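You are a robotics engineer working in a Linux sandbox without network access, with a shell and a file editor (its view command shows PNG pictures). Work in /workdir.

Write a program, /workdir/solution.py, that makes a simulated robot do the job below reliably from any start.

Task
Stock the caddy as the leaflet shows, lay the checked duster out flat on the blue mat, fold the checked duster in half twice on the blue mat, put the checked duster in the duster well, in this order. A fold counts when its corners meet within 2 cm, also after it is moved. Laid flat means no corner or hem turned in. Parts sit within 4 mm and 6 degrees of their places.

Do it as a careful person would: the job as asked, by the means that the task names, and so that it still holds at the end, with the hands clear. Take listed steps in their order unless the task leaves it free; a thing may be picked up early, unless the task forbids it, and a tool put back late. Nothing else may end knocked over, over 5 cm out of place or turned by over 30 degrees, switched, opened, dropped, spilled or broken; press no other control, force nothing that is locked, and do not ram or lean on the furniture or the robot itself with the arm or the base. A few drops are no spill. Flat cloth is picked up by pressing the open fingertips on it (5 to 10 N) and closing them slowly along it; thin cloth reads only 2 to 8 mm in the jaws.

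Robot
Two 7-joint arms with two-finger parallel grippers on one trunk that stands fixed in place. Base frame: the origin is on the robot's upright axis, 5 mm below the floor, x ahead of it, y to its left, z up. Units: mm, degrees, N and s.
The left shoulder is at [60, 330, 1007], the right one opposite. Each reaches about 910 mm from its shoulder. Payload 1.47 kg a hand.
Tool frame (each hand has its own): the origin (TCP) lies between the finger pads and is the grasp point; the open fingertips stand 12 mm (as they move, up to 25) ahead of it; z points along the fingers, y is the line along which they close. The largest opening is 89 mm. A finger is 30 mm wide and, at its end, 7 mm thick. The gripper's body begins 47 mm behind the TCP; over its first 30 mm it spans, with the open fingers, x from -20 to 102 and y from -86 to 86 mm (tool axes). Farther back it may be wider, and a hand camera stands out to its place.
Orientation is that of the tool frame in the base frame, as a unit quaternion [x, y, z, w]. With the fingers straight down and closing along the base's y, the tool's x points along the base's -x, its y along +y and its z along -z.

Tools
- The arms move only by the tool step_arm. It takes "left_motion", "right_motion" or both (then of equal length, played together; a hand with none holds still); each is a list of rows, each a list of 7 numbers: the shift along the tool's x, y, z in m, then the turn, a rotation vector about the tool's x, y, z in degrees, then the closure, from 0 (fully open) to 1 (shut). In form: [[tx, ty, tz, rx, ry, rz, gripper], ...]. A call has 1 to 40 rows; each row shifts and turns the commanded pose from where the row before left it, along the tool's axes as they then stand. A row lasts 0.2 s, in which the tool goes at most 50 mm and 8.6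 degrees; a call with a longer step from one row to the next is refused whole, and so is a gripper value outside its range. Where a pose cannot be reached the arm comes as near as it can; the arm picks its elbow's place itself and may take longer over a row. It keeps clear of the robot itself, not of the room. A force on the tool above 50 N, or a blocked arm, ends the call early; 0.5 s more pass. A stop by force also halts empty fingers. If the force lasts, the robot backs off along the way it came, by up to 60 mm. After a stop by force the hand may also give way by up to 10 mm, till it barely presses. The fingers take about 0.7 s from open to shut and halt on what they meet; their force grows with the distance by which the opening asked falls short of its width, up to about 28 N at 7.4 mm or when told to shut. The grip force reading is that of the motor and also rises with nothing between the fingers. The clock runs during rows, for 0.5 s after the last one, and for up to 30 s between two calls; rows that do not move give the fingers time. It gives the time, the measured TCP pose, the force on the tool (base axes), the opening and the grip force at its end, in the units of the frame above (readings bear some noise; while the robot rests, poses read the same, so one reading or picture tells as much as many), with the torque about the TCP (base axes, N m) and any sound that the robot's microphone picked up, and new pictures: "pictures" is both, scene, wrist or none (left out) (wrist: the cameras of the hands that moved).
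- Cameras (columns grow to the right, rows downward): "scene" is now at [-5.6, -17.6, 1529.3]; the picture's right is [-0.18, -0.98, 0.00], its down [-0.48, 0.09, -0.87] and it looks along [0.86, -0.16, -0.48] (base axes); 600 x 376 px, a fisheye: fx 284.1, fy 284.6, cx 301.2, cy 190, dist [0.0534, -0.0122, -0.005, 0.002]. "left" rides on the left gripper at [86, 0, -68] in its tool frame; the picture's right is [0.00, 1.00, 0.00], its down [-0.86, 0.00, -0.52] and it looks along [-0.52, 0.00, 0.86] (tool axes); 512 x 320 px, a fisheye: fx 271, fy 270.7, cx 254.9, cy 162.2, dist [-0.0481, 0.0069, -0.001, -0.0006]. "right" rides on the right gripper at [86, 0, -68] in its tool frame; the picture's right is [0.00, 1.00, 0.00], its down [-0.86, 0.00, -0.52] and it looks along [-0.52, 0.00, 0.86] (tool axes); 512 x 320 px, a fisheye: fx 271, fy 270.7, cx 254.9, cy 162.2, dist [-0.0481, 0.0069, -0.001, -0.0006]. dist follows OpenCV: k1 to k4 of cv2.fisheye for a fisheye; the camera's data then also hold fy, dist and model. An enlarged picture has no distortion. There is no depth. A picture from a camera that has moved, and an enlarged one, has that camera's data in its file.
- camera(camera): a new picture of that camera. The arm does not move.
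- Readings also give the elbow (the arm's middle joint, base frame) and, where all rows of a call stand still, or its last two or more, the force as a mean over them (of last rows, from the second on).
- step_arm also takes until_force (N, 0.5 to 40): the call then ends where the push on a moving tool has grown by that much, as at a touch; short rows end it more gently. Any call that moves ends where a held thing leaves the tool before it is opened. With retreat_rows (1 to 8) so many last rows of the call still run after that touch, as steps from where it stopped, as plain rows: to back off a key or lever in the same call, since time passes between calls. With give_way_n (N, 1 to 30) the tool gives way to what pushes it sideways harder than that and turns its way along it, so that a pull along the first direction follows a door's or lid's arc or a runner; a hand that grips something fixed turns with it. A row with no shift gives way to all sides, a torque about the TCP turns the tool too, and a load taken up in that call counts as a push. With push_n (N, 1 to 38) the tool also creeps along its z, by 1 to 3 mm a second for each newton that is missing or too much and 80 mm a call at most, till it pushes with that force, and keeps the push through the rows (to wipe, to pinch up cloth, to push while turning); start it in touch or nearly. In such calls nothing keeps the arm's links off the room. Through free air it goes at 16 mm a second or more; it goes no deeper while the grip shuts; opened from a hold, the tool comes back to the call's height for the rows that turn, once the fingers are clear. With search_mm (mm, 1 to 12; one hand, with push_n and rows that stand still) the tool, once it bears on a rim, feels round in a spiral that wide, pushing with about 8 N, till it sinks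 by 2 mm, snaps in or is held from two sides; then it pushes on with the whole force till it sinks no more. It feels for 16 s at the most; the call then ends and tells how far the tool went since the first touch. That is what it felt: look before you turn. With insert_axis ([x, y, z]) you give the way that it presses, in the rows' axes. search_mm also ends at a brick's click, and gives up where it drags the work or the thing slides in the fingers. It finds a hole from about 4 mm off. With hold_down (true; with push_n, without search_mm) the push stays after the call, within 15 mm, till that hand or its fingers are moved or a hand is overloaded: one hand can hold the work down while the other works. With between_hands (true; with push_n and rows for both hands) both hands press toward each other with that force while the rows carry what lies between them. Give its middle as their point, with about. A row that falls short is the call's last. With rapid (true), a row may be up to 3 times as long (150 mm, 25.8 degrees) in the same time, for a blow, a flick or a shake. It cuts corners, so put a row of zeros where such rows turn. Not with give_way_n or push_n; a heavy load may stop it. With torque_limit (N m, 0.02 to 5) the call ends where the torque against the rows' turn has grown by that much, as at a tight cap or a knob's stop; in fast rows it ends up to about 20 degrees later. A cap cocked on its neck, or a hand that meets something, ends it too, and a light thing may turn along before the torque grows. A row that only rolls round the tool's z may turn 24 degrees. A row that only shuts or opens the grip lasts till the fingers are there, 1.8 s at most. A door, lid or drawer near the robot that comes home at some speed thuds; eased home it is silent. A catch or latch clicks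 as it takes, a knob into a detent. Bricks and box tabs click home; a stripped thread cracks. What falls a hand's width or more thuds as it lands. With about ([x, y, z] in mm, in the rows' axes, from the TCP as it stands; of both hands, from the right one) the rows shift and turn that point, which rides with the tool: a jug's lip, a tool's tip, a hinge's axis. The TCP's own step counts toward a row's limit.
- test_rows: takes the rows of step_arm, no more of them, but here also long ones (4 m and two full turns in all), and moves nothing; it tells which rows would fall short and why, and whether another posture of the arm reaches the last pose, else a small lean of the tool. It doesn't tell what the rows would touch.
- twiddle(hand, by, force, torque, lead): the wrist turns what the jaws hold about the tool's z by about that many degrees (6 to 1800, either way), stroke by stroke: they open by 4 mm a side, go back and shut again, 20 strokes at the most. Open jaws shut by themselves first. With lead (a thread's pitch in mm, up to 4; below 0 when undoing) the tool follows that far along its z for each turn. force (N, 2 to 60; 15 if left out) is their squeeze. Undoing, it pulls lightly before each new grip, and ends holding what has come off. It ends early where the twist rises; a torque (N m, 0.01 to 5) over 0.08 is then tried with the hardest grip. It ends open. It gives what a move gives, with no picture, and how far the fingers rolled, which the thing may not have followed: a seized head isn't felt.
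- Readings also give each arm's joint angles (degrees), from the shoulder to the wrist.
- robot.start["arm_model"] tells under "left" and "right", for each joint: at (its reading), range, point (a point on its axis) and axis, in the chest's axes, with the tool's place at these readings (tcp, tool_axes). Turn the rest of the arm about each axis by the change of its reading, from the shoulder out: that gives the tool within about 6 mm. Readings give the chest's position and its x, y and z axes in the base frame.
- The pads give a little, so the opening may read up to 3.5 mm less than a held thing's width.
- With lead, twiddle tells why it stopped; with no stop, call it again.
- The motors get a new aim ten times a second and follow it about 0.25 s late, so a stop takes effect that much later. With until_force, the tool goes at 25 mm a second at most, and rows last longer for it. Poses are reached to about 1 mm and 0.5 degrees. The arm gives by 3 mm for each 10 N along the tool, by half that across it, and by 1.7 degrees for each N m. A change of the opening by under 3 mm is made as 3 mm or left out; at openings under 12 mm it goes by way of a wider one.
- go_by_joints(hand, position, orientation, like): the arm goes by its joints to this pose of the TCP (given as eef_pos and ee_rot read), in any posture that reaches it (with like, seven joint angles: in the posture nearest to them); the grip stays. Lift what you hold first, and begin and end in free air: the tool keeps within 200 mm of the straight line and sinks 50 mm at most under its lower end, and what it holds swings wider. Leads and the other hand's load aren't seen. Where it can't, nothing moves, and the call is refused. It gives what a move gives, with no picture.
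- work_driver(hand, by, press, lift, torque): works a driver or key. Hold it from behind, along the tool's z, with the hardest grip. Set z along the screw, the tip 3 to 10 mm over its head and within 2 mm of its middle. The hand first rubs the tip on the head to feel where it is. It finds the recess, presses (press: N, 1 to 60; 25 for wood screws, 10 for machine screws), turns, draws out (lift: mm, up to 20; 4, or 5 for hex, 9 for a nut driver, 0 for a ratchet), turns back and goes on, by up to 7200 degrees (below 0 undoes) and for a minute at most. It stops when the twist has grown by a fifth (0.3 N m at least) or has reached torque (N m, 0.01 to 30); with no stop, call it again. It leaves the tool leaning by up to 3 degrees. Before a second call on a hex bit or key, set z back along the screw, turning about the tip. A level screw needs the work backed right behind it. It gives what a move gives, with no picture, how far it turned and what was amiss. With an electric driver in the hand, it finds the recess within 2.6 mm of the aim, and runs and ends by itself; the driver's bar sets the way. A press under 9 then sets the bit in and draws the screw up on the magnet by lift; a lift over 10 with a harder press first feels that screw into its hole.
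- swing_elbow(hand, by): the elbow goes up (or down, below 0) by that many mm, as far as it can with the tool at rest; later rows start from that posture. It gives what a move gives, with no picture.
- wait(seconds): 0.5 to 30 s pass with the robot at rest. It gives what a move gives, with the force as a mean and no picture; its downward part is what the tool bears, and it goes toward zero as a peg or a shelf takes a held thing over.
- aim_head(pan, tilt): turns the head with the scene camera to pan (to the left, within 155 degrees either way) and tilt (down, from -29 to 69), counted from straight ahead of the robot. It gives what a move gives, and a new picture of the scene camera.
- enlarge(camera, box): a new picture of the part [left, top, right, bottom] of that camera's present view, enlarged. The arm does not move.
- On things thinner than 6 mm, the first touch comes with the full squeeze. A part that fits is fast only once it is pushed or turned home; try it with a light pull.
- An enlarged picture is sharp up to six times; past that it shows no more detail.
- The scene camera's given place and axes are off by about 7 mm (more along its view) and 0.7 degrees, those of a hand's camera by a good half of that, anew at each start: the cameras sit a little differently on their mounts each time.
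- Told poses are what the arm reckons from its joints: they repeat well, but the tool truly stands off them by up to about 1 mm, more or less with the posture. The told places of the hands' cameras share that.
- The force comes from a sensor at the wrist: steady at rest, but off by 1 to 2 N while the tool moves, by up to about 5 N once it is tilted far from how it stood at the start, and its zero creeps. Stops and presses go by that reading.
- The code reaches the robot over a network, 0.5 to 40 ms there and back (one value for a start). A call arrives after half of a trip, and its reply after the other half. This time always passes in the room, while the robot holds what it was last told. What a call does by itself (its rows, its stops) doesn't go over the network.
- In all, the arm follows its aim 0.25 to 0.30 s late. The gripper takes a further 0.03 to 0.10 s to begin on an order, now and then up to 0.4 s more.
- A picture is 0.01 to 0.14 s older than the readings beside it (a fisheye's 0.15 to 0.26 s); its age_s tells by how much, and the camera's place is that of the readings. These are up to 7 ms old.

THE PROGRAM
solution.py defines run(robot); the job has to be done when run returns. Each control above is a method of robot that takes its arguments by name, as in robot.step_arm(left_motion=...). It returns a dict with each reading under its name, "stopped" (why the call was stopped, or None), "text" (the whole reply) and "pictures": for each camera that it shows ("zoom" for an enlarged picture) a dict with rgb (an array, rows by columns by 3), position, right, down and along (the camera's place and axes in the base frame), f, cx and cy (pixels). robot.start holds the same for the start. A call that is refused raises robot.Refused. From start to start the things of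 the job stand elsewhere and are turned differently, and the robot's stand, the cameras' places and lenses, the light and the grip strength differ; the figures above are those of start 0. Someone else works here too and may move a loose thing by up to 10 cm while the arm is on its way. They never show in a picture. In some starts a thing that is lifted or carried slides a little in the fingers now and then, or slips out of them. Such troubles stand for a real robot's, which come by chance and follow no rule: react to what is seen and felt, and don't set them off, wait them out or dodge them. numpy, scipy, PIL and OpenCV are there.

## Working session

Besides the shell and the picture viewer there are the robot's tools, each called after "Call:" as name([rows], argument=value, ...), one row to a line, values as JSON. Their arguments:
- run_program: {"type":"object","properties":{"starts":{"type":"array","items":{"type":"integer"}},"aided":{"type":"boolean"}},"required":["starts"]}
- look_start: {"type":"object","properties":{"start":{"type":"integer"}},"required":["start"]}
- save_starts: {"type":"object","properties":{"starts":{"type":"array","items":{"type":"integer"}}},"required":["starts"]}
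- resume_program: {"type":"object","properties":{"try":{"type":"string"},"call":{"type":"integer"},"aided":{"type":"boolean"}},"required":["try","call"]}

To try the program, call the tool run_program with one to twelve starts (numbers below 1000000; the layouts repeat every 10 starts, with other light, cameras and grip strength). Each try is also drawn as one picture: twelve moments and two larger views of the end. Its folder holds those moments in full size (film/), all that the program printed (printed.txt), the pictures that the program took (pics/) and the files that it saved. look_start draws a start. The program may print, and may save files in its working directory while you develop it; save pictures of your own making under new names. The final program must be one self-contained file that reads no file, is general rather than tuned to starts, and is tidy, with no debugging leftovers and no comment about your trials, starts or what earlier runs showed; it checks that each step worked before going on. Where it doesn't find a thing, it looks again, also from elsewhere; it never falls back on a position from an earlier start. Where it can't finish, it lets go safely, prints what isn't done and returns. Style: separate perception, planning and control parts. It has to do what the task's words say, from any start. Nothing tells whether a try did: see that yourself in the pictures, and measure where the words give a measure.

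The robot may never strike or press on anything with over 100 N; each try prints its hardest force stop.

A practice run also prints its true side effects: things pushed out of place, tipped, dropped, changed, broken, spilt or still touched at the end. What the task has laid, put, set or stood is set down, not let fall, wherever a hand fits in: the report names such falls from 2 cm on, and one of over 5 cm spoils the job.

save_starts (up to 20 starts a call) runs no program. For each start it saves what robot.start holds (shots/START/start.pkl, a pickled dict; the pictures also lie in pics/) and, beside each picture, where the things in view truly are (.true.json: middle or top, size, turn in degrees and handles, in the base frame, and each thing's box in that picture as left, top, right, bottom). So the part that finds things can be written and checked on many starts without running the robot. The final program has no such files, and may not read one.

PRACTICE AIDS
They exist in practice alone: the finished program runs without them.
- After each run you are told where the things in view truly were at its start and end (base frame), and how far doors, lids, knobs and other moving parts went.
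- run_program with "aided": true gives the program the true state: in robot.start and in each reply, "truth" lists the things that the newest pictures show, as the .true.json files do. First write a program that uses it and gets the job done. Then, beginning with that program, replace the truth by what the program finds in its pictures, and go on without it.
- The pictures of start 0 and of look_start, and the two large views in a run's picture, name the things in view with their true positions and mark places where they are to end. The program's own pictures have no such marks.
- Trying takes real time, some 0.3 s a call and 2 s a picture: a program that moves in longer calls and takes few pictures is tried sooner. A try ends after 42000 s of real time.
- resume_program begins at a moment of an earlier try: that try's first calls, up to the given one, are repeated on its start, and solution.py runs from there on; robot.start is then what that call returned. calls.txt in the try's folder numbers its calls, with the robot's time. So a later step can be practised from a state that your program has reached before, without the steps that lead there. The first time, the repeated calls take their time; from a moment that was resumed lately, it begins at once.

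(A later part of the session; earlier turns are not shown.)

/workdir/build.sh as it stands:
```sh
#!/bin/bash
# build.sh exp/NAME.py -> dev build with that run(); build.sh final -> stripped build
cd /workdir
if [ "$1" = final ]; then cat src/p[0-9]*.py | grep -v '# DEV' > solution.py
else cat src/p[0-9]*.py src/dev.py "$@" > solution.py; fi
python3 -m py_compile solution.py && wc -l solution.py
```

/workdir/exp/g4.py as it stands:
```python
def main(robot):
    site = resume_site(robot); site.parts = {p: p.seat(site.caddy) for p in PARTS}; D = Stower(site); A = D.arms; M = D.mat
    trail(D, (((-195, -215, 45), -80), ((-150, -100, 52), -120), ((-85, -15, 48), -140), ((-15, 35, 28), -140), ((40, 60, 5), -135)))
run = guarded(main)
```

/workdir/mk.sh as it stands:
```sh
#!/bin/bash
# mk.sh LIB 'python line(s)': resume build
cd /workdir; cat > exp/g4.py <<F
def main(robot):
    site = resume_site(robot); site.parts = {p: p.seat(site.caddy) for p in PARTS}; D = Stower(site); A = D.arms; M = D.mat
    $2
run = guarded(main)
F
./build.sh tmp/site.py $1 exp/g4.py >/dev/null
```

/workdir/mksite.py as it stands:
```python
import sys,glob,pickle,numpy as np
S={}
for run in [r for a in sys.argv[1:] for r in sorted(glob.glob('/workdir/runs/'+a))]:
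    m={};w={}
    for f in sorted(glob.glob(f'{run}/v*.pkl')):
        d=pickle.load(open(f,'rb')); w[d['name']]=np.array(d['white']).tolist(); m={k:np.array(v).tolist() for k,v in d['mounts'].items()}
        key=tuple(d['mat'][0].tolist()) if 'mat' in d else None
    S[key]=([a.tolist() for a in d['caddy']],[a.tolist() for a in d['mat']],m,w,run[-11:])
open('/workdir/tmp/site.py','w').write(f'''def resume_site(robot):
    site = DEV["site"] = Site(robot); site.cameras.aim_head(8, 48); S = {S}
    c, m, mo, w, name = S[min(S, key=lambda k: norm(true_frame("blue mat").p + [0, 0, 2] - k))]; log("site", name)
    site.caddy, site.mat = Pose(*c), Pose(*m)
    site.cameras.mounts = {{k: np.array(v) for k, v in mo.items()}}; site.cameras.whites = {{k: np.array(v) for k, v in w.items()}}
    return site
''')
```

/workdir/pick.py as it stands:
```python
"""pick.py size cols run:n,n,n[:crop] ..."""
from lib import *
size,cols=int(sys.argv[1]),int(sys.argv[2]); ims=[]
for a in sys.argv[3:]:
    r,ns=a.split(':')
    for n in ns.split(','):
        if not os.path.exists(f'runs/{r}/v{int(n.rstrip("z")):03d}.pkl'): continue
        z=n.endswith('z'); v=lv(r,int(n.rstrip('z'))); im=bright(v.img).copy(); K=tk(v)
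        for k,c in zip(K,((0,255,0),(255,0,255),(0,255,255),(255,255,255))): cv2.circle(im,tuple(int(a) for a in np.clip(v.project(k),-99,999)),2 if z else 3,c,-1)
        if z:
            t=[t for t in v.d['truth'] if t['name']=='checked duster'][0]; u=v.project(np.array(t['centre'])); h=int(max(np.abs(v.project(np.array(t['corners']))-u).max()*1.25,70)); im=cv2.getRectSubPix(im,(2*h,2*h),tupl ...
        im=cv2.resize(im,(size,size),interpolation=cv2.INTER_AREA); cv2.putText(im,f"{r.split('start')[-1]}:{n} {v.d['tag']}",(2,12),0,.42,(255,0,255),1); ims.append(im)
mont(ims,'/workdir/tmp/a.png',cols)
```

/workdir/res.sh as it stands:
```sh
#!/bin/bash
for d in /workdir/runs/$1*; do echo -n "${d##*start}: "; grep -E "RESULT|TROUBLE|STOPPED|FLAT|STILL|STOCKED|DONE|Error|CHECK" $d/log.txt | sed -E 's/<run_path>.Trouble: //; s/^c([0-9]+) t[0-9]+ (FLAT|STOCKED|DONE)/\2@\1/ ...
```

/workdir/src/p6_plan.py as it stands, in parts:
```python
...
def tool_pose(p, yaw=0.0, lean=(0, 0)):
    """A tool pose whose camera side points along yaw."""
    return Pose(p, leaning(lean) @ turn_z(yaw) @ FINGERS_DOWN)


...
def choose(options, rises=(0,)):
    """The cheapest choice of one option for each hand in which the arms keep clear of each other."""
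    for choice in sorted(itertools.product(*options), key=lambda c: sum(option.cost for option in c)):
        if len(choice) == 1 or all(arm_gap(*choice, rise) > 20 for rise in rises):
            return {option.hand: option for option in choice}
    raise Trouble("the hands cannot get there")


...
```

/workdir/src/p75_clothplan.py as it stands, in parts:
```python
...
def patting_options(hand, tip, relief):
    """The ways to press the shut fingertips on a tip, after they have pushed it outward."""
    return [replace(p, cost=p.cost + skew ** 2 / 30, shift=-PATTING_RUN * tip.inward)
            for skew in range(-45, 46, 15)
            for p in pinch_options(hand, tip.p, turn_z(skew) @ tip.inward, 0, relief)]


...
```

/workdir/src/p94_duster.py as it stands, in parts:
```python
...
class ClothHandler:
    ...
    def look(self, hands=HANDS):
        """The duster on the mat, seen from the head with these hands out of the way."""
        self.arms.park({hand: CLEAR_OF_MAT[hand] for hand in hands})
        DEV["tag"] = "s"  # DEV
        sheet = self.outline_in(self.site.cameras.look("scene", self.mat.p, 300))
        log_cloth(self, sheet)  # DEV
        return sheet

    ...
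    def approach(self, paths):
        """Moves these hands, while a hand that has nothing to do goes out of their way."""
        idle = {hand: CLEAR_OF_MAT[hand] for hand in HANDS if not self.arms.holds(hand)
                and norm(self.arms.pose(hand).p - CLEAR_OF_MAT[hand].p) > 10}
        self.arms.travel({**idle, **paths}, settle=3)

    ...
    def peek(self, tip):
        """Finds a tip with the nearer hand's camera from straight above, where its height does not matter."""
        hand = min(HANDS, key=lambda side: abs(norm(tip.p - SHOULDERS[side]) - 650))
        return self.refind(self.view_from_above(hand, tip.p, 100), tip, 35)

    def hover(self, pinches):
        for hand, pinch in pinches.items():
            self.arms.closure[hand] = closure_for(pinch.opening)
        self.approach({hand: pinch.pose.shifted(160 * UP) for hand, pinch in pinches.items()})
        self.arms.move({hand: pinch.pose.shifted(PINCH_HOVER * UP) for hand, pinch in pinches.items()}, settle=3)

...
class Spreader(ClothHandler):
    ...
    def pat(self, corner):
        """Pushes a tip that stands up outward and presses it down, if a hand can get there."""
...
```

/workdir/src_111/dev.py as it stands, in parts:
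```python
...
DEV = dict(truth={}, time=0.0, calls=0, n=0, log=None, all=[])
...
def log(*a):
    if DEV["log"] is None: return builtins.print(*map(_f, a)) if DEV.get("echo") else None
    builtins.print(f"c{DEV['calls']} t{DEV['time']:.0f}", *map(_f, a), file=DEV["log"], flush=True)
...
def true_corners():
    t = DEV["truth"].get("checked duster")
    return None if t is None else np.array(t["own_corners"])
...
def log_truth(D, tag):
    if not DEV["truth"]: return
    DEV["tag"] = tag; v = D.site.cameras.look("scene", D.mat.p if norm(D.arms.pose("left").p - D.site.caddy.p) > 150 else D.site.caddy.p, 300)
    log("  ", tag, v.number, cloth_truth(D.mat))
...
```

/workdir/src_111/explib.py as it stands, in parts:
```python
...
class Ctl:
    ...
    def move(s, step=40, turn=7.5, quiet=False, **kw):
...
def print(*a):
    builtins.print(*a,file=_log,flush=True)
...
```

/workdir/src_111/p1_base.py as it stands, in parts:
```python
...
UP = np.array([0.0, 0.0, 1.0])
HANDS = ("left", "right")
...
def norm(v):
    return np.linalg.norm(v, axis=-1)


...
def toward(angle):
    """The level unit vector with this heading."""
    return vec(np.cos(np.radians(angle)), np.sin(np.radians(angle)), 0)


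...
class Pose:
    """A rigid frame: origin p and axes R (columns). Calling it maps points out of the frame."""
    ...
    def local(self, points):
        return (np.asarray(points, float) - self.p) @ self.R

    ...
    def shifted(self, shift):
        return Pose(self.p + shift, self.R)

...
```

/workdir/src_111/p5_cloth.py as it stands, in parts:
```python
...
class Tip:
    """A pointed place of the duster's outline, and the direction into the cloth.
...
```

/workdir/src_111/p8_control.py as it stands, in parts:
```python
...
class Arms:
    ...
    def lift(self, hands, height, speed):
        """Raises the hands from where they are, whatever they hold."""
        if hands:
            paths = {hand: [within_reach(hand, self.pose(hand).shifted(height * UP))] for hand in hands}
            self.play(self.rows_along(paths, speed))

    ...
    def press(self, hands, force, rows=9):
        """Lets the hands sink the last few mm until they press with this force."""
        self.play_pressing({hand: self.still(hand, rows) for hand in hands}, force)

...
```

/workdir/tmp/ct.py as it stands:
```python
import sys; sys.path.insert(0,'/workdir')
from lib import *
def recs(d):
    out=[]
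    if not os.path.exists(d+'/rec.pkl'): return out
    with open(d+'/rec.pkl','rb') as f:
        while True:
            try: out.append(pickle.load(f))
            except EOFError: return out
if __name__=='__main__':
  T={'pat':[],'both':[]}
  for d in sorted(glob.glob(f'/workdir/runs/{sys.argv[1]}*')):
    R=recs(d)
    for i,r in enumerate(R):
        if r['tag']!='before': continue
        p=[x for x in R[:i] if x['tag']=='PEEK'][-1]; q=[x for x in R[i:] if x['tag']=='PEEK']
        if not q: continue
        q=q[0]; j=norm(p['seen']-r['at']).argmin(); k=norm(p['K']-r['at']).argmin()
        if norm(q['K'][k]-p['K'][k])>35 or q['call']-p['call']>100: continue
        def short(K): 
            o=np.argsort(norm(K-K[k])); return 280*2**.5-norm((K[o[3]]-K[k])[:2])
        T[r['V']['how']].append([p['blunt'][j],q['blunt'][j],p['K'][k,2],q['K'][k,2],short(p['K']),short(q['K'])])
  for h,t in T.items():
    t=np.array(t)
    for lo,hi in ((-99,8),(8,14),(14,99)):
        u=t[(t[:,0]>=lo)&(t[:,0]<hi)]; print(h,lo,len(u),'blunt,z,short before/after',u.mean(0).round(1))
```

View /workdir/tmp/a.png

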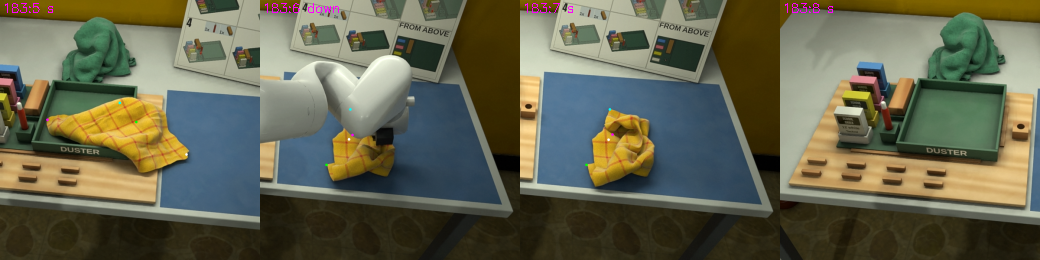

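```bash
cd /workdir; cat tmp/ly.py; python3 tmp/ly.py 104 109 2>&1 | cut -c1-210
```

```text
import sys; sys.path.insert(0,'/workdir/tmp')
from sf import *
rows=[]
for d in sorted(sum((glob.glob(f'/workdir/runs/{a}*') for a in sys.argv[1].split(',')),[])):
    R=recs(d) if os.path.exists(d+'/rec.pkl') else []
    last=lambda t:([r for r in R if r['tag']==t] or [None])[-1]
    fl,w,f1=last('FLAT'),last('WELL'),last('F1'); p=last('PROBED') or last('F2')
    if not w: continue
    o=[norm(fl['K'][:,:2]-fl['seen'][k][:2]).argmin() for k in (1,0,3,2)]   # bottom -> top
    K=w['K'][o]; dg=unit(vec(1,1,0)); rec=(K@dg).max()-K@dg; lat=K@[.707,-.707,0]; z=K[:,2]-16
    D=norm(K[:,None]-K); i,j=np.unravel_index(D.argmax(),D.shape)
    print(d[-3:].strip('t').rjust(3),f"P{norm(p['K'][:,None]-p['K']).max():3.0f} W{D.max():3.0f} xy{norm(K[:,None,:2]-K[:,:2]).max():3.0f} {i+1}{j+1} | flat z",f(fl['K'][o,2]).ljust(12),'blunt',f(np.array(fl['blunt'])[[1,0,3,2]]).ljust(12),'| F1 z',f(f1['K'][o,2]).ljust(12),'| end z',f(z).ljust(12),'rec',f(rec).ljust(11),'lat',f(lat-np.median(lat)))
110 P 14 W 16 xy 10 14 | flat z 1,1,1,4      blunt 0,5,3,6      | F1 z 1,9,11,1     | end z 1,5,6,14     rec 0,1,6,9     lat 1,-3,-1,3
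111 P 18 W 19 xy 19 23 | flat z 10,6,2,6     blunt 12,7,3,4     | F1 z 5,6,8,2      | end z 2,2,2,7      rec 12,13,0,7   lat -1,-5,10,1
112 P 13 W 13 xy 13 14 | flat z 6,2,2,10     blunt 3,4,5,16     | F1 z 5,6,11,8     | end z 2,3,4,7      rec 1,2,0,13    lat 0,5,0,-2
113 P 28 W 30 xy 24 14 | flat z 4,1,1,1      blunt 0,2,8,4      | F1 z 2,17,16,1    | end z 1,15,10,20   rec 0,3,8,23    lat 3,-3,7,-3
114 P 10 W  6 xy  5 13 | flat z 7,3,3,16     blunt 7,5,7,12     | F1 z 7,7,14,15    | end z 3,5,6,8      rec 5,1,0,4     lat 0,1,-1,0
115 P 18 W 19 xy 19 24 | flat z 2,2,3,9      blunt 5,6,1,8      | F1 z 2,10,14,9    | end z 2,9,10,11    rec 4,15,0,10   lat 0,6,0,-12
116 P  8 W 11 xy 10 14 | flat z 17,1,1,10    blunt 8,10,5,11    | F1 z 16,17,22,10  | end z 11,8,10,15   rec 0,6,6,8     lat 4,-1,1,-2
117 P 12 W 10 xy  9 14 | flat z 1,1,1,8      blunt 2,2,3,11     | F1 z 1,12,7,5     | end z 1,3,4,5      rec 4,6,0,3     lat 3,0,0,-6
118 P 16 W 17 xy 13 14 | flat z 10,1,1,1     blunt 17,2,-1,0    | F1 z 5,10,12,1    | end z 2,6,6,16     rec 4,3,0,13    lat -1,-2,2,1
119 P 11 W  6 xy  5 14 | flat z 4,2,1,11     blunt 4,2,3,8      | F1 z 2,12,7,7     | end z 1,2,3,5      rec 1,2,0,3     lat -4,1,-1,1
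122 P  9 W  9 xy  7 14 | flat z 9,6,3,16     blunt 1,7,11,12    | F1 z 7,7,14,15    | end z 3,5,8,9      rec 0,0,0,2     lat 4,3,-3,-3
124 P 12 W  9 xy  8 34 | flat z 16,2,2,13    blunt 10,3,2,12    | F1 z 10,10,18,10  | end z 3,4,2,7      rec 4,8,0,1     lat -1,1,3,-4
```

```bash
cd /workdir; python3 tmp/ly.py 109,097 2>&1 | cut -c1-210; ./res.sh 109 | grep -o "^[0-9]*:\|F1=[0-9]*\|F2=[0-9]*\|P=[0-9]*\|WELL=[0-9]*" | tr '\n' ' '; echo; ./res.sh 104 | grep -o "^[0-9]*:\|F1=[0-9]*\|F2=[0-9]*\|P=[0-9]*\|WELL=[0-9]*" | tr '\n' ' '; echo; grep -h "RESULT\|FLAT" runs/104_start113/log.txt runs/109_start133/log.txt runs/109_start130/log.txt | cut -c1-150
```

```text
101 P 14 W  6 xy  5 24 | flat z 5,4,3,12     blunt 4,5,11,7     | F1 z 4,3,15,11    | end z 3,3,5,7      rec 4,0,0,2     lat 0,4,-1,0
106 P 19 W 13 xy 13 13 | flat z 7,6,1,19     blunt 8,6,8,13     | F1 z 6,5,12,16    | end z 2,1,2,3      rec 5,1,0,2     lat -8,3,3,-3
 90 P 10 W 14 xy 13 14 | flat z 13,2,2,13    blunt 4,1,2,14     | F1 z 11,13,15,12  | end z 9,8,10,16    rec 4,4,0,8     lat 4,0,0,-8
 91 P 13 W 21 xy 20 14 | flat z 6,12,5,5     blunt 2,13,9,1     | F1 z 6,2,5,5      | end z 5,1,11,12    rec 0,0,1,9     lat 10,-2,2,-8
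 92 P 20 W 22 xy 22 34 | flat z 6,13,1,7     blunt 8,17,8,10    | F1 z 5,1,6,6      | end z 5,5,7,18     rec 3,6,0,18    lat 0,14,-7,0
 94 P 26 W 23 xy 19 13 | flat z 14,1,1,7     blunt 10,4,7,5     | F1 z 5,17,7,7     | end z 8,16,21,21   rec 4,0,13,8    lat -13,-1,3,1
 95 P 16 W 14 xy 14 24 | flat z 8,11,2,18    blunt 10,13,6,15   | F1 z 8,7,12,15    | end z 4,5,5,5      rec 4,6,0,1     lat 1,6,-1,-7
 96 P 10 W  8 xy  6 14 | flat z 13,2,3,2     blunt 12,7,0,3     | F1 z 12,13,4,2    | end z 7,8,10,13    rec 1,1,0,6     lat 0,-2,3,0
 97 P 17 W 10 xy  8 14 | flat z 13,1,4,2     blunt 11,2,8,3     | F1 z 4,13,3,1     | end z 1,4,5,7      rec 7,2,0,1     lat 2,2,-2,-3
 98 P 16 W 18 xy 15 24 | flat z 1,3,1,1      blunt 7,5,-2,1     | F1 z 1,8,6,1      | end z 1,4,5,14     rec 6,0,0,12    lat 0,3,0,-6
 99 P  8 W 12 xy 12 14 | flat z 12,13,3,14   blunt 11,17,8,8    | F1 z 8,9,11,12    | end z 5,4,4,6      rec 0,2,1,2     lat 9,2,-2,-2
130 P 25 W 17 xy 16 34 | flat z 11,8,1,2     blunt 7,9,5,4      | F1 z 7,7,7,2      | end z 3,4,5,10     rec 0,3,0,5     lat 2,-2,-13,2
132 P  7 W 11 xy  6 14 | flat z 9,5,3,16     blunt 10,3,-2,9    | F1 z 8,9,23,14    | end z 7,6,14,16    rec 2,1,0,2     lat 4,0,0,-2
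133 P 24 W 26 xy 17 24 | flat z 15,8,2,2     blunt 11,12,4,-1   | F1 z 10,3,17,2    | end z 5,2,6,24     rec 5,0,9,14    lat 11,-2,2,-3
134 P 13 W 11 xy  9 14 | flat z 3,14,4,18    blunt 2,12,6,10    | F1 z 1,2,10,10    | end z 1,3,9,10     rec 4,4,0,4     lat 0,0,2,-6
135 P 12 W 16 xy 15 34 | flat z 8,1,1,16     blunt 3,4,-1,12    | F1 z 7,12,11,12   | end z 3,8,10,6     rec 1,8,0,7     lat 0,2,0,-13
136 P 12 W 15 xy 10 24 | flat z 4,1,2,2      blunt 3,3,3,1      | F1 z 5,8,5,2      | end z 2,3,4,14     rec 3,7,0,1     lat 1,5,-1,-4
137 P 19 W 20 xy 10 14 | flat z 9,2,2,7      blunt 14,3,3,-5    | F1 z 9,24,14,7    | end z 2,16,15,22   rec 3,0,8,5     lat 0,-3,4,0
138 P 14 W 13 xy  8 14 | flat z 1,4,8,14     blunt 2,8,12,5     | F1 z 2,6,5,11     | end z 0,5,12,13    rec 2,0,3,1     lat -2,4,2,-4
139 P 14 W 15 xy 14 13 | flat z 2,8,3,8      blunt -5,10,6,7    | F1 z 2,13,13,7    | end z 2,9,14,15    rec 2,5,0,6     lat -1,-5,8,1
141 P 13 W 19 xy 13 14 | flat z 17,3,10,7    blunt 10,1,14,3    | F1 z 16,20,3,5    | end z 6,7,17,20    rec 0,1,4,9     lat 1,2,-1,-8
143 P 14 W 12 xy  6 14 | flat z 7,2,5,10     blunt 2,2,6,4      | F1 z 6,12,10,6    | end z 5,8,8,16     rec 0,1,1,6     lat 0,-2,0,1
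130: F1=21 F2=26 P=25 WELL=17 131: 132: F1=11 F2=8 P=7 WELL=11 133: F1=18 F2=27 P=24 WELL=26 134: F1=2 F2=12 P=13 WELL=11 135: F1=13 F2=12 P=12 WELL=16 136: F1=7 F2=11 P=12 WELL=15 137: F1=17 F2=23 P=19 WELL=20 138: F1=13 F2=16 P=14 WELL=13 139: F1=12 F2=15 P=14 WELL=15 141: F1=10 F2=14 P=13 WELL=19 143: F1=7 F2=13 P=14 WELL=12 
110: F1=12 F2=20 P=14 WELL=16 111: F1=10 F2=10 P=18 WELL=19 112: F1=7 F2=13 P=13 WELL=13 113: F1=19 F2=28 P=28 WELL=30 114: F1=9 F2=10 P=10 WELL=6 115: F1=18 F2=16 P=18 WELL=19 116: F1=17 F2=7 P=8 WELL=11 117: F1=14 F2=11 P=12 WELL=10 118: F1=13 F2=18 P=16 WELL=17 119: F1=11 F2=11 P=11 WELL=6 122: F1=4 F2=12 P=9 WELL=9 124: F1=13 F2=11 P=12 WELL=9 
c514 t1057 FLAT
c557 t1146 RESULT F1 19.00 
c574 t1184 RESULT TURNED 19.00 
c616 t1271 RESULT F2 28.00 
c638 t1313 RESULT PROBED 28.00 
c673 t1382 RESULT WELL 30.00 [[120,482,26],[116,492,31],[122,491,17],[102,478,36]] open 0.26 top 38
c307 t641 FLAT
c351 t733 RESULT F1 18.00 
c368 t771 RESULT TURNED 19.00 
c410 t858 RESULT F2 27.00 
c431 t898 RESULT PROBED 24.00 
c468 t971 RESULT WELL 26.00 [[111,476,40],[118,476,22],[122,485,18],[127,473,21]] open 0.26 top 46
c271 t553 FLAT
c314 t640 RESULT F1 21.00 
c332 t679 RESULT TURNED 22.00 
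c375 t767 RESULT F2 26.00 
c396 t808 RESULT PROBED 25.00 
c432 t878 RESULT WELL 17.00 [[113,501,21],[119,491,20],[124,490,19],[121,487,26]] open 0.25 top 40
```

```bash
cd /workdir; grep -A8 "RESULT F2" runs/104_start113/log.txt | cut -c1-170; grep -A8 "RESULT F2" runs/109_start133/log.txt | cut -c1-170; grep -A8 "RESULT F2" runs/109_start130/log.txt | cut -c1-170; grep -B4 CHECK runs/110_start161/log.txt | cut -c1-150; python3 mksite.py 104_start113; cat > exp/cu.py <<'E'
def show(D, tag, corner):
    c = D.peek(corner); K = D.mat.local(true_corners()); d = norm(K[:, None] - K); o = D.mat.local(c.p)
    i = D.mat.R.T @ c.inward
    log("R", tag, DEV["n"], round(d.max()), "xy", round(norm(K[:, None, :2] - K[:, :2]).max()), "rec", ((K - o) @ i).round(), "lat", ((K - o) @ np.cross(UP, i)).round(), "z", K[:, 2].round(), "at", o[:2].round(), round(c.bluntness))
    return c
E
./mk.sh exp/cu.py 'c = show(D, "start", D.look().corners[3]); D.pat(c); c = show(D, "pat", c); D.pat(c); c = show(D, "pat", c); D.smooth(c); c = show(D, "smooth", c); D.pat(c); c = show(D, "pat", c); D.look()'
```

```text
c616 t1271 RESULT F2 28.00 
c621 t1284 slid [[right 0.00 [1.5 0.2 2.8]]]
c625 t1292    restore right [-57.  17.  36.  77. -10.  89. -22.] [-29.  15.   1.  76.  -0.  89. -28.] None
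c626 t1292 LOOK 144 share 0.27 [152 144 154 142] rag 4 | [[-177,159,11],[-186,157,14],[-182,163,1],[-172,146,23]] open 0.26 top 24
c636 t1310 CHECK 0.70 2 2
c638 t1313 LOOK 146 share 0.27 [151 145 156 140] rag 4 | [[-176,159,10],[-185,156,12],[-182,161,1],[-171,144,20]] open 0.26 top 25
c638 t1313 RESULT PROBED 28.00 
c647 t1331 slid [[right 0.00 [1.4 0.4 2.7]]]
c651 t1337 LOOK 149 share 0.22 [123 146 129 142] rag 4 | [[-219,160,5],[-229,157,6],[-220,161,-10],[-216,145,19]] open 0.25 top 21
c410 t858 RESULT F2 27.00 
c415 t871 slid [[right 0.00 [1.  0.3 2.8]]]
c419 t877 LOOK 101 share 0.27 [163 145 150 144] rag 4 | [[-165,156,26],[-169,157,6],[-175,158,2],[-161,168,7]] open 0.25 top 29
c429 t895 CHECK 0.20 11 1
c430 t898    off left [ 600.  400. 1080.   -0.    0.    0.] 3.32 0.47 72.63 [-9.30 12.90 2.40 82.10 -0.70 84.70 -6.80] []
c431 t898 LOOK 103 share 0.28 [163 146 151 144] rag 4 | [[-165,157,24],[-167,155,6],[-175,157,2],[-161,168,6]] open 0.25 top 29
c431 t898 RESULT PROBED 24.00 
c436 t908    off right [ 583.9 -142.5  928.3    1.7    0.     0. ] 3.11 0.66 130.95 [-13.60 22.70 38.70 99.80 -16.10 63.10 29.00] []
c440 t917 slid [[right 0.00 [1.1 0.  3.1]]]
c375 t767 RESULT F2 26.00 
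c380 t780 slid [[right 0.00 [1.5 0.  2.9]]]
c384 t786 LOOK 95 share 0.27 [147 150 149 141] rag 6 | [[-191,147,4],[-179,152,4],[-179,161,4],[-173,162,7]] open 0.25 top 26
c394 t804 CHECK 0.20 7 -3
c396 t808 LOOK 97 share 0.27 [146 151 150 139] rag 7 | [[-190,146,4],[-178,152,4],[-178,160,3],[-172,162,7]] open 0.26 top 26
c396 t808 RESULT PROBED 25.00 
c401 t818    off left [ 600.  400. 1080.   -0.    0.    0.] 3.34 0.47 72.63 [-9.10 14.60 2.40 79.90 -0.90 85.70 -6.90] []
c405 t826 slid [[right 0.00 [ 1.3 -0.1  2.6]]]
c409 t832 LOOK 100 share 0.22 [122 150 122 143] rag 6 | [[-236,145,-8],[-224,151,-5],[-225,159,-5],[-221,161,2]] open 0.25 top 25
c717 t1570 J down [[14 58 21 80 69 32 150] [-7 46 1 96 66 64 133]]
c722 t1581 LOOK 150 share 0.26 [150 143 139 151] rag 4 | 
c727 t1595 slid [[right 0.00 [0.5 0.5 3.3]]]
c731 t1601 LOOK 151 share 0.27 [155 147 146 145] rag 5 | 
c741 t1619 CHECK 1.00 4 2
```

Call:
resume_program(try="104_start113", call=625, aided=true)

```text
start 113: the program ran to its end; ended at 1368 s after 41 calls; force stops 0; side effects: none; picture: runs/115_start113/film.png
truly, at the start (base frame, mm): chalk carton middle [529.0, 475.0, 798.0], turned -88.0 degrees; chalk carton middle [532.0, 387.0, 798.0], turned -88.0 degrees; chalk carton middle [534.0, 299.0, 798.0], turned -88.0 degrees; chalk carton middle [537.0, 211.0, 798.0], turned -88.0 degrees; board rubber middle [542.0, 24.0, 774.0], turned 115.0 degrees; chalk holder middle [695.0, 46.0, 808.0], turned -88.0 degrees; checked duster middle [754.0, -223.0, 763.0], its own corners [[735.0, -167.0, 745.0], [668.0, -229.0, 761.0], [812.0, -297.0, 745.0], [815.0, -184.0, 745.0]], 24% lying open; blue mat top [691.0, -228.0, 745.0], turned -88.0 degrees; duster well top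 [711.0, 202.0, 761.0], turned -88.0 degrees; caddy kit board middle [660.0, 271.0, 762.0], turned -88.0 degrees; blackboard caddy middle [708.0, 273.0, 773.0], turned -88.0 degrees
truly, at the end (base frame, mm): chalk carton middle [728.0, 417.0, 803.0], turned -88.0 degrees; chalk carton middle [624.0, 414.0, 803.0], turned -88.0 degrees; chalk carton middle [779.0, 418.0, 803.0], turned -88.0 degrees; chalk carton middle [675.0, 415.0, 803.0], turned -89.0 degrees; board rubber middle [751.0, 340.0, 779.0], turned 92.0 degrees; chalk holder middle [638.0, 337.0, 815.0], turned -60.0 degrees; checked duster middle [575.0, -142.0, 752.0], its own corners [[508.0, -74.0, 753.0], [499.0, -78.0, 755.0], [503.0, -72.0, 745.0], [511.0, -88.0, 768.0]], 26% lying open; blue mat top [691.0, -228.0, 745.0], turned -88.0 degrees; duster well top [711.0, 202.0, 761.0], turned -88.0 degrees; blackboard caddy middle [708.0, 273.0, 773.0], turned -88.0 degrees; caddy kit board middle [660.0, 271.0, 762.0], turned -88.0 degrees
```

```bash
cd /workdir; d=$(ls -d runs/115*); cat $d/log.txt | cut -c1-200
```

```text
c3 t1293 site 04_start113
c5 t1294 LOOK 1 share 0.27 [152 145 154 142] rag 4 | [[-177,159,11],[-186,157,14],[-182,163,1],[-172,146,23]] open 0.26 top 24
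c5 t1294 foot 190.00 115 215.00
c7 t1295 LOOK 2 share 0.27 [152 145 154 142] rag 4 | [[-177,159,11],[-186,157,14],[-182,163,1],[-172,146,23]] open 0.26 top 24
c9 t1299 R start 3 30 xy 20 rec [ 4. -1. -2. 16.] lat [ 8. -0.  7.  1.] z [11. 14.  1. 23.] at [-185.  156.] 2
c16 t1314 R pat 4 29 xy 18 rec [ 3. -2. -2. 15.] lat [ 8. -0.  7.  1.] z [10. 12.  1. 23.] at [-185.  156.] 1
c17 t1318    off left [ 600.  400. 1080.   -0.    0.    0.] 3.87 0.26 72.63 [-25.40 13.80 21.50 81.90 -5.10 85.10 -4.00] []
c17 t1318    off right [501.  -78.1 929.1  48.4   0.    0. ] 3.25 0.55 176.24 [7.00 10.50 23.90 111.70 -5.20 58.70 -14.60] []
c23 t1330 R pat 5 29 xy 18 rec [ 4. -1. -2. 15.] lat [ 8. -0.  7.  1.] z [10. 12.  1. 24.] at [-185.  157.] 1
c29 t1344 smooth 5 [[right [-181.4  153.9] [48. -3.  2.] 0 49.90]] [[ 0.5 -0.6  5.9]]
c32 t1349 R smooth 6 30 xy 19 rec [ 3. -2. -2. 15.] lat [ 7. -2.  5. -3.] z [10. 12.  1. 24.] at [-185.  157.] 1
c38 t1364    off left [459.1 -38.8 860.7 -42.7  14.7 -13.6] 3.03 0.24 247.84 [5.00 14.90 37.00 128.60 -22.60 20.90 16.60] []
c39 t1364 R pat 7 29 xy 18 rec [ 2. -2. -3. 14.] lat [ 8. -1.  6. -1.] z [ 9. 11.  1. 24.] at [-185.  156.] 1
c41 t1368 LOOK 8 share 0.27 [152 145 154 141] rag 4 | [[-178,160,9],[-187,157,11],[-183,163,1],[-175,146,24]] open 0.26 top 24
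```

```bash
cd /workdir; cat >> exp/cu.py <<'E'
def side(D, corner, ways=((-90, "left"), (-45, "left"), (45, "right"))):
    for way, hand in ways:
        way = way + D.mat.yaw
        R = tool_pose(corner.p, way + 180, 40 * toward(way)).R if hand == "x" else tool_pose(corner.p, way + (90 if hand == "left" else -90), 62 * toward(way)).R
        pose = Pose(corner.p + 15 * UP - R @ [0, 0, 75], R)
        D.arms.closure[hand] = 0.0
        try:
            D.approach({hand: pose.shifted(100 * UP)}); D.arms.move({hand: pose}, speed=80)
        except Trouble as e: log(e)
        DEV["tag"] = "side"; D.site.cameras.look(hand, corner.p + 10 * UP + 12 * corner.inward, 45)
        D.arms.lift([hand], 130, 150)
E
./mk.sh exp/cu.py 'c = show(D, "start", D.look().corners[3]); side(D, c); D.look()'
```

```text
(no output)
```

Call:
resume_program(try="104_start113", call=625, aided=true)

```text
start 113: the program ran to its end; ended at 1329 s after 24 calls; force stops 0; side effects: none; picture: runs/116_start113/film.png
truly, at the start (base frame, mm): chalk carton middle [529.0, 475.0, 798.0], turned -88.0 degrees; chalk carton middle [532.0, 387.0, 798.0], turned -88.0 degrees; chalk carton middle [534.0, 299.0, 798.0], turned -88.0 degrees; chalk carton middle [537.0, 211.0, 798.0], turned -88.0 degrees; board rubber middle [542.0, 24.0, 774.0], turned 115.0 degrees; chalk holder middle [695.0, 46.0, 808.0], turned -88.0 degrees; checked duster middle [754.0, -223.0, 763.0], its own corners [[735.0, -167.0, 745.0], [668.0, -229.0, 761.0], [812.0, -297.0, 745.0], [815.0, -184.0, 745.0]], 24% lying open; blue mat top [691.0, -228.0, 745.0], turned -88.0 degrees; duster well top [711.0, 202.0, 761.0], turned -88.0 degrees; caddy kit board middle [660.0, 271.0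, 762.0], turned -88.0 degrees; blackboard caddy middle [708.0, 273.0, 773.0], turned -88.0 degrees
truly, at the end (base frame, mm): chalk carton middle [728.0, 417.0, 803.0], turned -88.0 degrees; chalk carton middle [624.0, 414.0, 803.0], turned -88.0 degrees; chalk carton middle [779.0, 418.0, 803.0], turned -88.0 degrees; chalk carton middle [675.0, 415.0, 803.0], turned -89.0 degrees; board rubber middle [751.0, 340.0, 779.0], turned 92.0 degrees; chalk holder middle [638.0, 337.0, 815.0], turned -60.0 degrees; checked duster middle [574.0, -142.0, 752.0], its own corners [[509.0, -75.0, 755.0], [500.0, -78.0, 758.0], [504.0, -71.0, 745.0], [514.0, -88.0, 767.0]], 26% lying open; blue mat top [691.0, -228.0, 745.0], turned -88.0 degrees; duster well top [711.0, 202.0, 761.0], turned -88.0 degrees; blackboard caddy middle [708.0, 273.0, 773.0], turned -88.0 degrees; caddy kit board middle [660.0, 271.0, 762.0], turned -88.0 degrees
```

```bash
cd /workdir; d=$(ls -d runs/116*); cat $d/log.txt | cut -c1-200 | tail -5; python3 pick.py 380 4 116_start113:3,4,5,6
```

```text
c7 t1295 LOOK 2 share 0.27 [152 145 154 142] rag 5 | [[-177,159,11],[-186,157,14],[-182,163,1],[-172,146,23]] open 0.26 top 24
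c9 t1299 R start 3 30 xy 20 rec [ 4. -1. -3. 16.] lat [9. 0. 8. 2.] z [11. 14.  1. 23.] at [-186.  156.] 3
c11 t1305    off left [498.3 -12.7 794.3   1.9   2.  -62. ] 8.26 1.61 250.51 [-40.70 65.30 69.00 129.30 22.70 5.50 -18.20] []
c23 t1329    restore left [-57.  25.  66.  80. -23.  89.   8.] [-12.  14.   6.  81.  -2.  85.  -7.] None
c24 t1329 LOOK 7 share 0.27 [152 145 154 142] rag 4 | [[-177,159,11],[-186,157,14],[-182,163,1],[-172,146,23]] open 0.26 top 24
```

View /workdir/tmp/a.png

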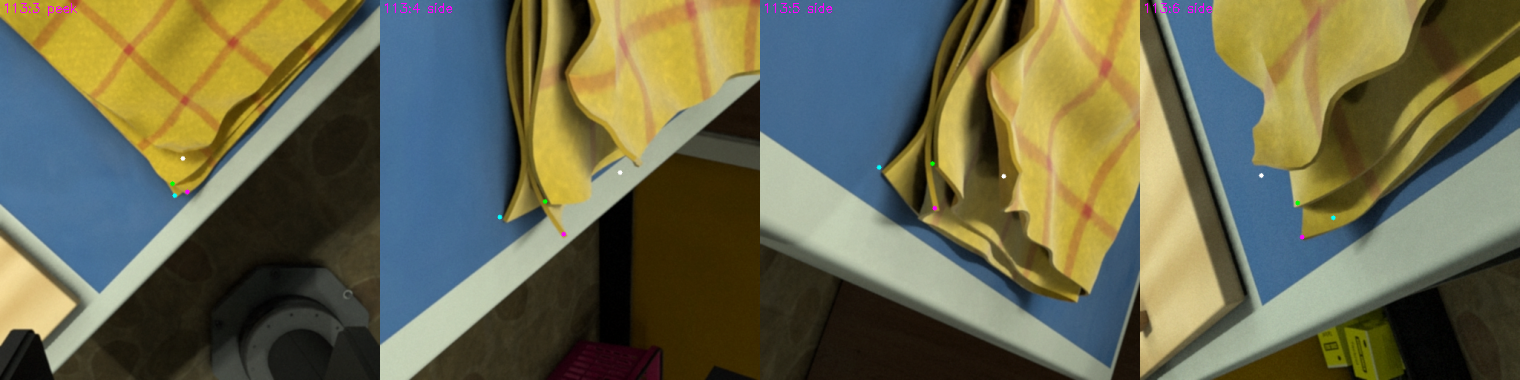

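```bash
cd /workdir; cat >> exp/cu.py <<'E'
def hold(D, corner, depth, force, seconds):
    tip = Tip(corner.p + depth * corner.inward, corner.inward)
    (hand, pat), = choose([[o for hand in HANDS for o in patting_options(hand, tip, D.relief)]]).items()
    D.hover({hand: pat})
    D.arms.move({hand: [pat.pose.shifted(rise * UP - back * pat.shift) for rise, back in ((35, 1), (12, 1), (11, 0))]}, speed=60)
    D.arms.press([hand], force)
    for _ in range(int(seconds / 30)): r = D.arms.robot.wait(seconds=30)
    log("held", r[f"{hand}_ft_force"]); log_truth(D, "pressed")
    D.arms.lift([hand], 150, 200)
E
./mk.sh exp/cu.py 'c = show(D, "start", D.look().corners[3]); hold(D, c, 12, 12, 120); c = show(D, "held", c); robot.wait(seconds=30); show(D, "later", c)'
```

```text
(no output)
```

Call:
resume_program(try="104_start113", call=625, aided=true)

```text
start 113: the program ran to its end; ended at 1468 s after 24 calls; force stops 0; side effects: none; picture: runs/117_start113/film.png
truly, at the start (base frame, mm): chalk carton middle [529.0, 475.0, 798.0], turned -88.0 degrees; chalk carton middle [532.0, 387.0, 798.0], turned -88.0 degrees; chalk carton middle [534.0, 299.0, 798.0], turned -88.0 degrees; chalk carton middle [537.0, 211.0, 798.0], turned -88.0 degrees; board rubber middle [542.0, 24.0, 774.0], turned 115.0 degrees; chalk holder middle [695.0, 46.0, 808.0], turned -88.0 degrees; checked duster middle [754.0, -223.0, 763.0], its own corners [[735.0, -167.0, 745.0], [668.0, -229.0, 761.0], [812.0, -297.0, 745.0], [815.0, -184.0, 745.0]], 24% lying open; blue mat top [691.0, -228.0, 745.0], turned -88.0 degrees; duster well top [711.0, 202.0, 761.0], turned -88.0 degrees; caddy kit board middle [660.0, 271.0, 762.0], turned -88.0 degrees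; blackboard caddy middle [708.0, 273.0, 773.0], turned -88.0 degrees
truly, at the end (base frame, mm): chalk carton middle [728.0, 417.0, 803.0], turned -88.0 degrees; chalk carton middle [624.0, 414.0, 803.0], turned -88.0 degrees; chalk carton middle [779.0, 418.0, 803.0], turned -88.0 degrees; chalk carton middle [675.0, 415.0, 803.0], turned -89.0 degrees; board rubber middle [751.0, 340.0, 779.0], turned 92.0 degrees; chalk holder middle [638.0, 337.0, 815.0], turned -60.0 degrees; checked duster middle [575.0, -141.0, 752.0], its own corners [[510.0, -73.0, 753.0], [500.0, -76.0, 756.0], [504.0, -71.0, 745.0], [513.0, -86.0, 767.0]], 26% lying open; blue mat top [691.0, -228.0, 745.0], turned -88.0 degrees; duster well top [711.0, 202.0, 761.0], turned -88.0 degrees; caddy kit board middle [660.0, 271.0, 762.0], turned -88.0 degrees; blackboard caddy middle [708.0, 273.0, 773.0], turned -88.0 degrees
```

```bash
cd /workdir; d=$(ls -d runs/117*); cat $d/log.txt | cut -c1-200 | tail -7
```

```text
c5 t1294 foot 190.00 115 215.00
c7 t1295 LOOK 2 share 0.27 [152 145 154 142] rag 5 | [[-177,159,11],[-186,157,14],[-182,163,1],[-172,146,23]] open 0.26 top 24
c9 t1299 R start 3 30 xy 20 rec [ 4. -1. -3. 16.] lat [9. 0. 8. 2.] z [11. 14.  1. 23.] at [-186.  156.] 3
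c17 t1431 held [-1.60 -1.40 11.60]
c18 t1431    pressed 4 [[-175,162,3],[-186,161,2],[-181,163,1],[-176,152,3]] open 0.26 top 24
c21 t1436 R held 5 28 xy 17 rec [ 4. -2. -2. 15.] lat [10.  1.  7.  2.] z [ 9. 12.  1. 23.] at [-186.  157.] 1
c24 t1468 R later 6 28 xy 17 rec [ 4. -2. -2. 15.] lat [10.  1.  7.  2.] z [ 9. 12.  1. 23.] at [-185.  157.] 1
```

```bash
cd /workdir; grep -h -B3 "FLAT" runs/110_start{161,151,157,156}/log.txt | grep peek | cut -c1-150; cat > tmp/bias.py <<'E'
import sys; sys.path.insert(0,'/workdir/tmp')
from sf import *
rows=[]
for d in sorted(sum((glob.glob(f'/workdir/runs/{a}*') for a in sys.argv[1].split(',')),[])):
    R=recs(d) if os.path.exists(d+'/rec.pkl') else []
    last=lambda t:([r for r in R if r['tag']==t] or [None])[-1]
    fl,w,f1,f2=last('FLAT'),last('WELL'),last('F1'),last('F2'); p=last('PROBED')
    if not w: continue
    o=[norm(fl['K'][:,:2]-fl['seen'][k][:2]).argmin() for k in (1,0,3,2)]
    # common axes: u = outward along fold 1, v = outward along fold 2
    A=dict(F1=f1['K'][o]@np.array([[1,0,0],[0,0,0],[0,0,1.]])+np.outer(f1['K'][o][:,1]*[-1,-1,1,1],[0,1,0]),F2=f2['K'][o][:,[1,0,2]],W=w['K'][o][:,[1,0,2]])
    A['P']=p['K'][o]*[-1,1,1] if p else A['F2']
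    rows.append((d[-3:],np.array(fl['blunt'])[[1,0,3,2]],fl['K'][o,2],A))
for s in ('F2','P','W'):
    X=np.array([r[3][s]-r[3][s][:2].mean(0) for r in rows]); print(s,'mean',X.mean(0).round(1).tolist(),'sd',X.std(0).round(1).tolist())
    for name,sel in (('top up',[r[1][3]>=6.5 for r in rows]),('top down',[r[1][3]<6.5 for r in rows])): print('   ',name,sum(sel),X[sel].mean(0).round(1).tolist())
X=np.array([[r[3]['F1'][1]-r[3]['F1'][0],r[3]['F1'][2]-r[3]['F1'][3]] for r in rows]); print('F1',X.mean(0).round(1).tolist(),X.std(0).round(1).tolist())
def sp(K): return norm(K[:,None]-K).max()
for du in (-4,-2,0,2):
    out=[]
    for dv in (-2,0,2,4,6):
        S=np.array([[0,0,0],[du,0,0],[du,dv,0],[0,dv,0]])
        e=np.array([[min(sp(r[3]['F2']+S),sp(r[3]['P']+S)),sp(r[3]['W']+S)] for r in rows])
        out.append(f"{e.mean(0).round(1)} {np.mean(1/(1+np.exp((20-e.max(1))/1.5))):.3f}")
    print(du,' | '.join(out))
E
python3 tmp/bias.py 097,104,109
```

```text
c622 t1363 peek 126 [[[-165.  -94.] 5] [[116. -94.] 11] [[135. 188.] -6] [[-154.  190.] 5]]
c465 t968 peek 103 [[[-139.  -85.] 6] [[144. -84.] 11] [[144. 178.] 16] [[-126.  197.] 10]]
c346 t738 peek 85 [[[-135. -122.] 14] [[134. -91.] 11] [[113. 184.] 6] [[-174.  152.] 5]]
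c432 t849 peek 100 [[[-168.  -82.] 0] [[117. -77.] 6] [[115. 189.] 11] [[-166.  197.] 2]]
F2 mean [[0.4, -0.2, -1.3], [-0.4, 0.2, 1.3], [0.7, 1.8, 3.8], [-3.0, 2.3, 5.9]] sd [[2.4, 3.5, 2.2], [2.4, 3.5, 2.2], [4.1, 5.2, 2.9], [5.5, 5.4, 5.2]]
    top up 18 [[1.4, -0.6, -0.6], [-1.4, 0.6, 0.6], [1.9, 2.2, 3.1], [-1.4, 3.1, 3.1]]
    top down 16 [[-0.8, 0.3, -2.0], [0.8, -0.3, 2.0], [-0.8, 1.3, 4.5], [-4.9, 1.5, 9.1]]
P mean [[0.2, -0.2, -1.0], [-0.2, 0.2, 1.0], [0.7, 2.9, 2.8], [-2.1, 1.7, 5.6]] sd [[2.7, 3.3, 1.7], [2.7, 3.3, 1.7], [5.3, 5.5, 2.7], [5.6, 6.1, 4.3]]
    top up 18 [[1.3, -0.5, -0.5], [-1.3, 0.5, 0.5], [2.3, 3.5, 1.9], [-0.9, 2.0, 3.4]]
    top down 16 [[-1.0, 0.1, -1.6], [1.0, -0.1, 1.6], [-1.0, 2.3, 3.8], [-3.5, 1.3, 8.0]]
W mean [[0.2, 0.2, -1.2], [-0.2, -0.2, 1.2], [1.2, 0.7, 3.3], [0.1, -5.2, 7.5]] sd [[2.5, 2.5, 2.0], [2.5, 2.5, 2.0], [5.5, 4.9, 3.1], [5.8, 5.6, 4.4]]
    top up 18 [[1.1, 0.1, -0.7], [-1.1, -0.1, 0.7], [3.4, 1.2, 2.7], [2.5, -5.1, 5.0]]
    top down 16 [[-0.8, 0.2, -1.7], [0.8, -0.2, 1.7], [-1.2, 0.2, 4.0], [-2.6, -5.3, 10.3]]
F1 [[-1.0, -0.0, 3.6], [-0.2, -0.0, 3.5]] [[5.5, 6.5, 5.3], [5.9, 6.6, 5.1]]
-4 [13.8 16.3] 0.293 | [14.2 15.6] 0.265 | [15.  15.2] 0.259 | [16.1 15.2] 0.285 | [17.3 15.6] 0.344
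-2 [13.5 15.8] 0.269 | [14.  15.1] 0.245 | [14.8 14.6] 0.242 | [15.9 14.8] 0.268 | [17.2 15.3] 0.333
0 [13.6 15.5] 0.254 | [14.1 14.8] 0.232 | [14.9 14.5] 0.235 | [15.9 14.8] 0.269 | [17.2 15.3] 0.338
2 [14.  15.5] 0.247 | [14.5 14.9] 0.233 | [15.2 14.7] 0.241 | [16.1 15. ] 0.278 | [17.3 15.6] 0.348
```

```bash
cd /workdir; python3 tmp/bias.py 109 | cut -c1-200 | grep -v "top "; sed -n 1,40p tmp/sweep.py | cut -c1-200
```

```text
F2 mean [[-0.8, 1.3, -1.5], [0.8, -1.3, 1.5], [0.5, 0.9, 4.9], [-0.9, 0.6, 8.6]] sd [[2.6, 2.6, 2.3], [2.6, 2.6, 2.3], [5.0, 6.0, 3.3], [5.6, 5.3, 5.6]]
P mean [[-1.0, 1.0, -1.3], [1.0, -1.0, 1.3], [0.8, 1.6, 4.3], [0.7, 0.3, 7.2]] sd [[2.7, 2.6, 1.9], [2.7, 2.6, 1.9], [5.1, 5.9, 2.6], [5.9, 5.1, 4.8]]
W mean [[-0.3, 0.8, -1.6], [0.3, -0.8, 1.6], [0.4, -0.1, 5.5], [0.6, -5.0, 10.2]] sd [[2.3, 1.6, 2.2], [2.3, 1.6, 2.2], [5.1, 4.9, 3.2], [4.6, 5.1, 4.7]]
F1 [[1.7, -2.8, 3.9], [-2.9, -0.2, 3.6]] [[5.1, 4.8, 5.5], [6.6, 7.5, 5.5]]
-4 [15.2 17.1] 0.338 | [15.3 16.5] 0.297 | [15.8 16.3] 0.282 | [16.6 16.3] 0.304 | [17.6 16.7] 0.364
-2 [14.8 16.7] 0.311 | [15.1 16.1] 0.276 | [15.7 15.9] 0.267 | [16.4 16. ] 0.283 | [17.5 16.4] 0.344
0 [14.6 16.5] 0.300 | [15. 16.] 0.272 | [15.7 15.8] 0.262 | [16.5 16. ] 0.281 | [17.6 16.4] 0.343
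2 [14.8 16.6] 0.300 | [15.2 16. ] 0.271 | [15.9 15.8] 0.265 | [16.7 16. ] 0.286 | [17.8 16.4] 0.353
import sys; sys.path.insert(0,'/workdir')
from lib import *
def T(name,f,out):
    try: return f()
    except Trouble as e: out.append(name)
for x,y,yaw,z in itertools.product((735,755),(-335,),(0,7),(727,755)):
    mat=Pose([x,y,z],turn_z(yaw)); caddy=mat*Pose([34,429,16]); out=[]
    boxes=[b.placed(caddy) for b in CADDY+BOARD]+[p.box(p.seat(caddy)) for p in PARTS]+[b.placed(mat) for b in leaflet_boxes(160)]
    R=Relief(mat,boxes); lh=float(np.clip(100-y,100,215)); L=min(lh,170); y2=np.clip(-y,0,95)
    for n,(l,r,d) in {'F1':(L,L-288,28),'F2':(y2+72,y2-72,32)}.items():
        grips={'left':vec(SCOOP_X,l-d,0),'right':vec(SCOOP_X,r+d,0)}; places={h:g+[200,0,0] for h,g in grips.items()}
        T(n+'scoop',lambda:side_paths(R,grips,((-10,30,170,0),)+SCOOPING+RAISING,85),out); T(n+'pull',lambda:side_paths(R,grips,PULLING),out)
        T(n+'over',lambda:plan_turning_over(R,grips,places),out); T(n+'with',lambda:side_paths(R,places,WITHDRAWING,30),out)
    pose=side_pose('left',R,vec(SCOOP_X+5,y2+36,35),0)
    P=T('stow',lambda:plan_stowing(pose,caddy,R)['left'],out)
    for part in PARTS:
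        Rl=Relief(mat,[b.placed(caddy) for b in CADDY+BOARD]+[p.box(p.seat(caddy)) for p in PARTS[:PARTS.index(part)]],0)
        st=caddy*Pose([-172.5,(15,103,191,279)[PARTS.index(part)],37.5]) if 'carton' in part.name else part.usual_poses(caddy)[-1] if 'holder' in part.name else caddy*Pose([-170,-120,13],turn_z(40))
        T(part.colour,lambda:plan_stocking(part,st,caddy,Rl),out)
    print(x,y,yaw,out,P and tool_coordinates('left',P[-1])[4:].round(),flush=True)
```

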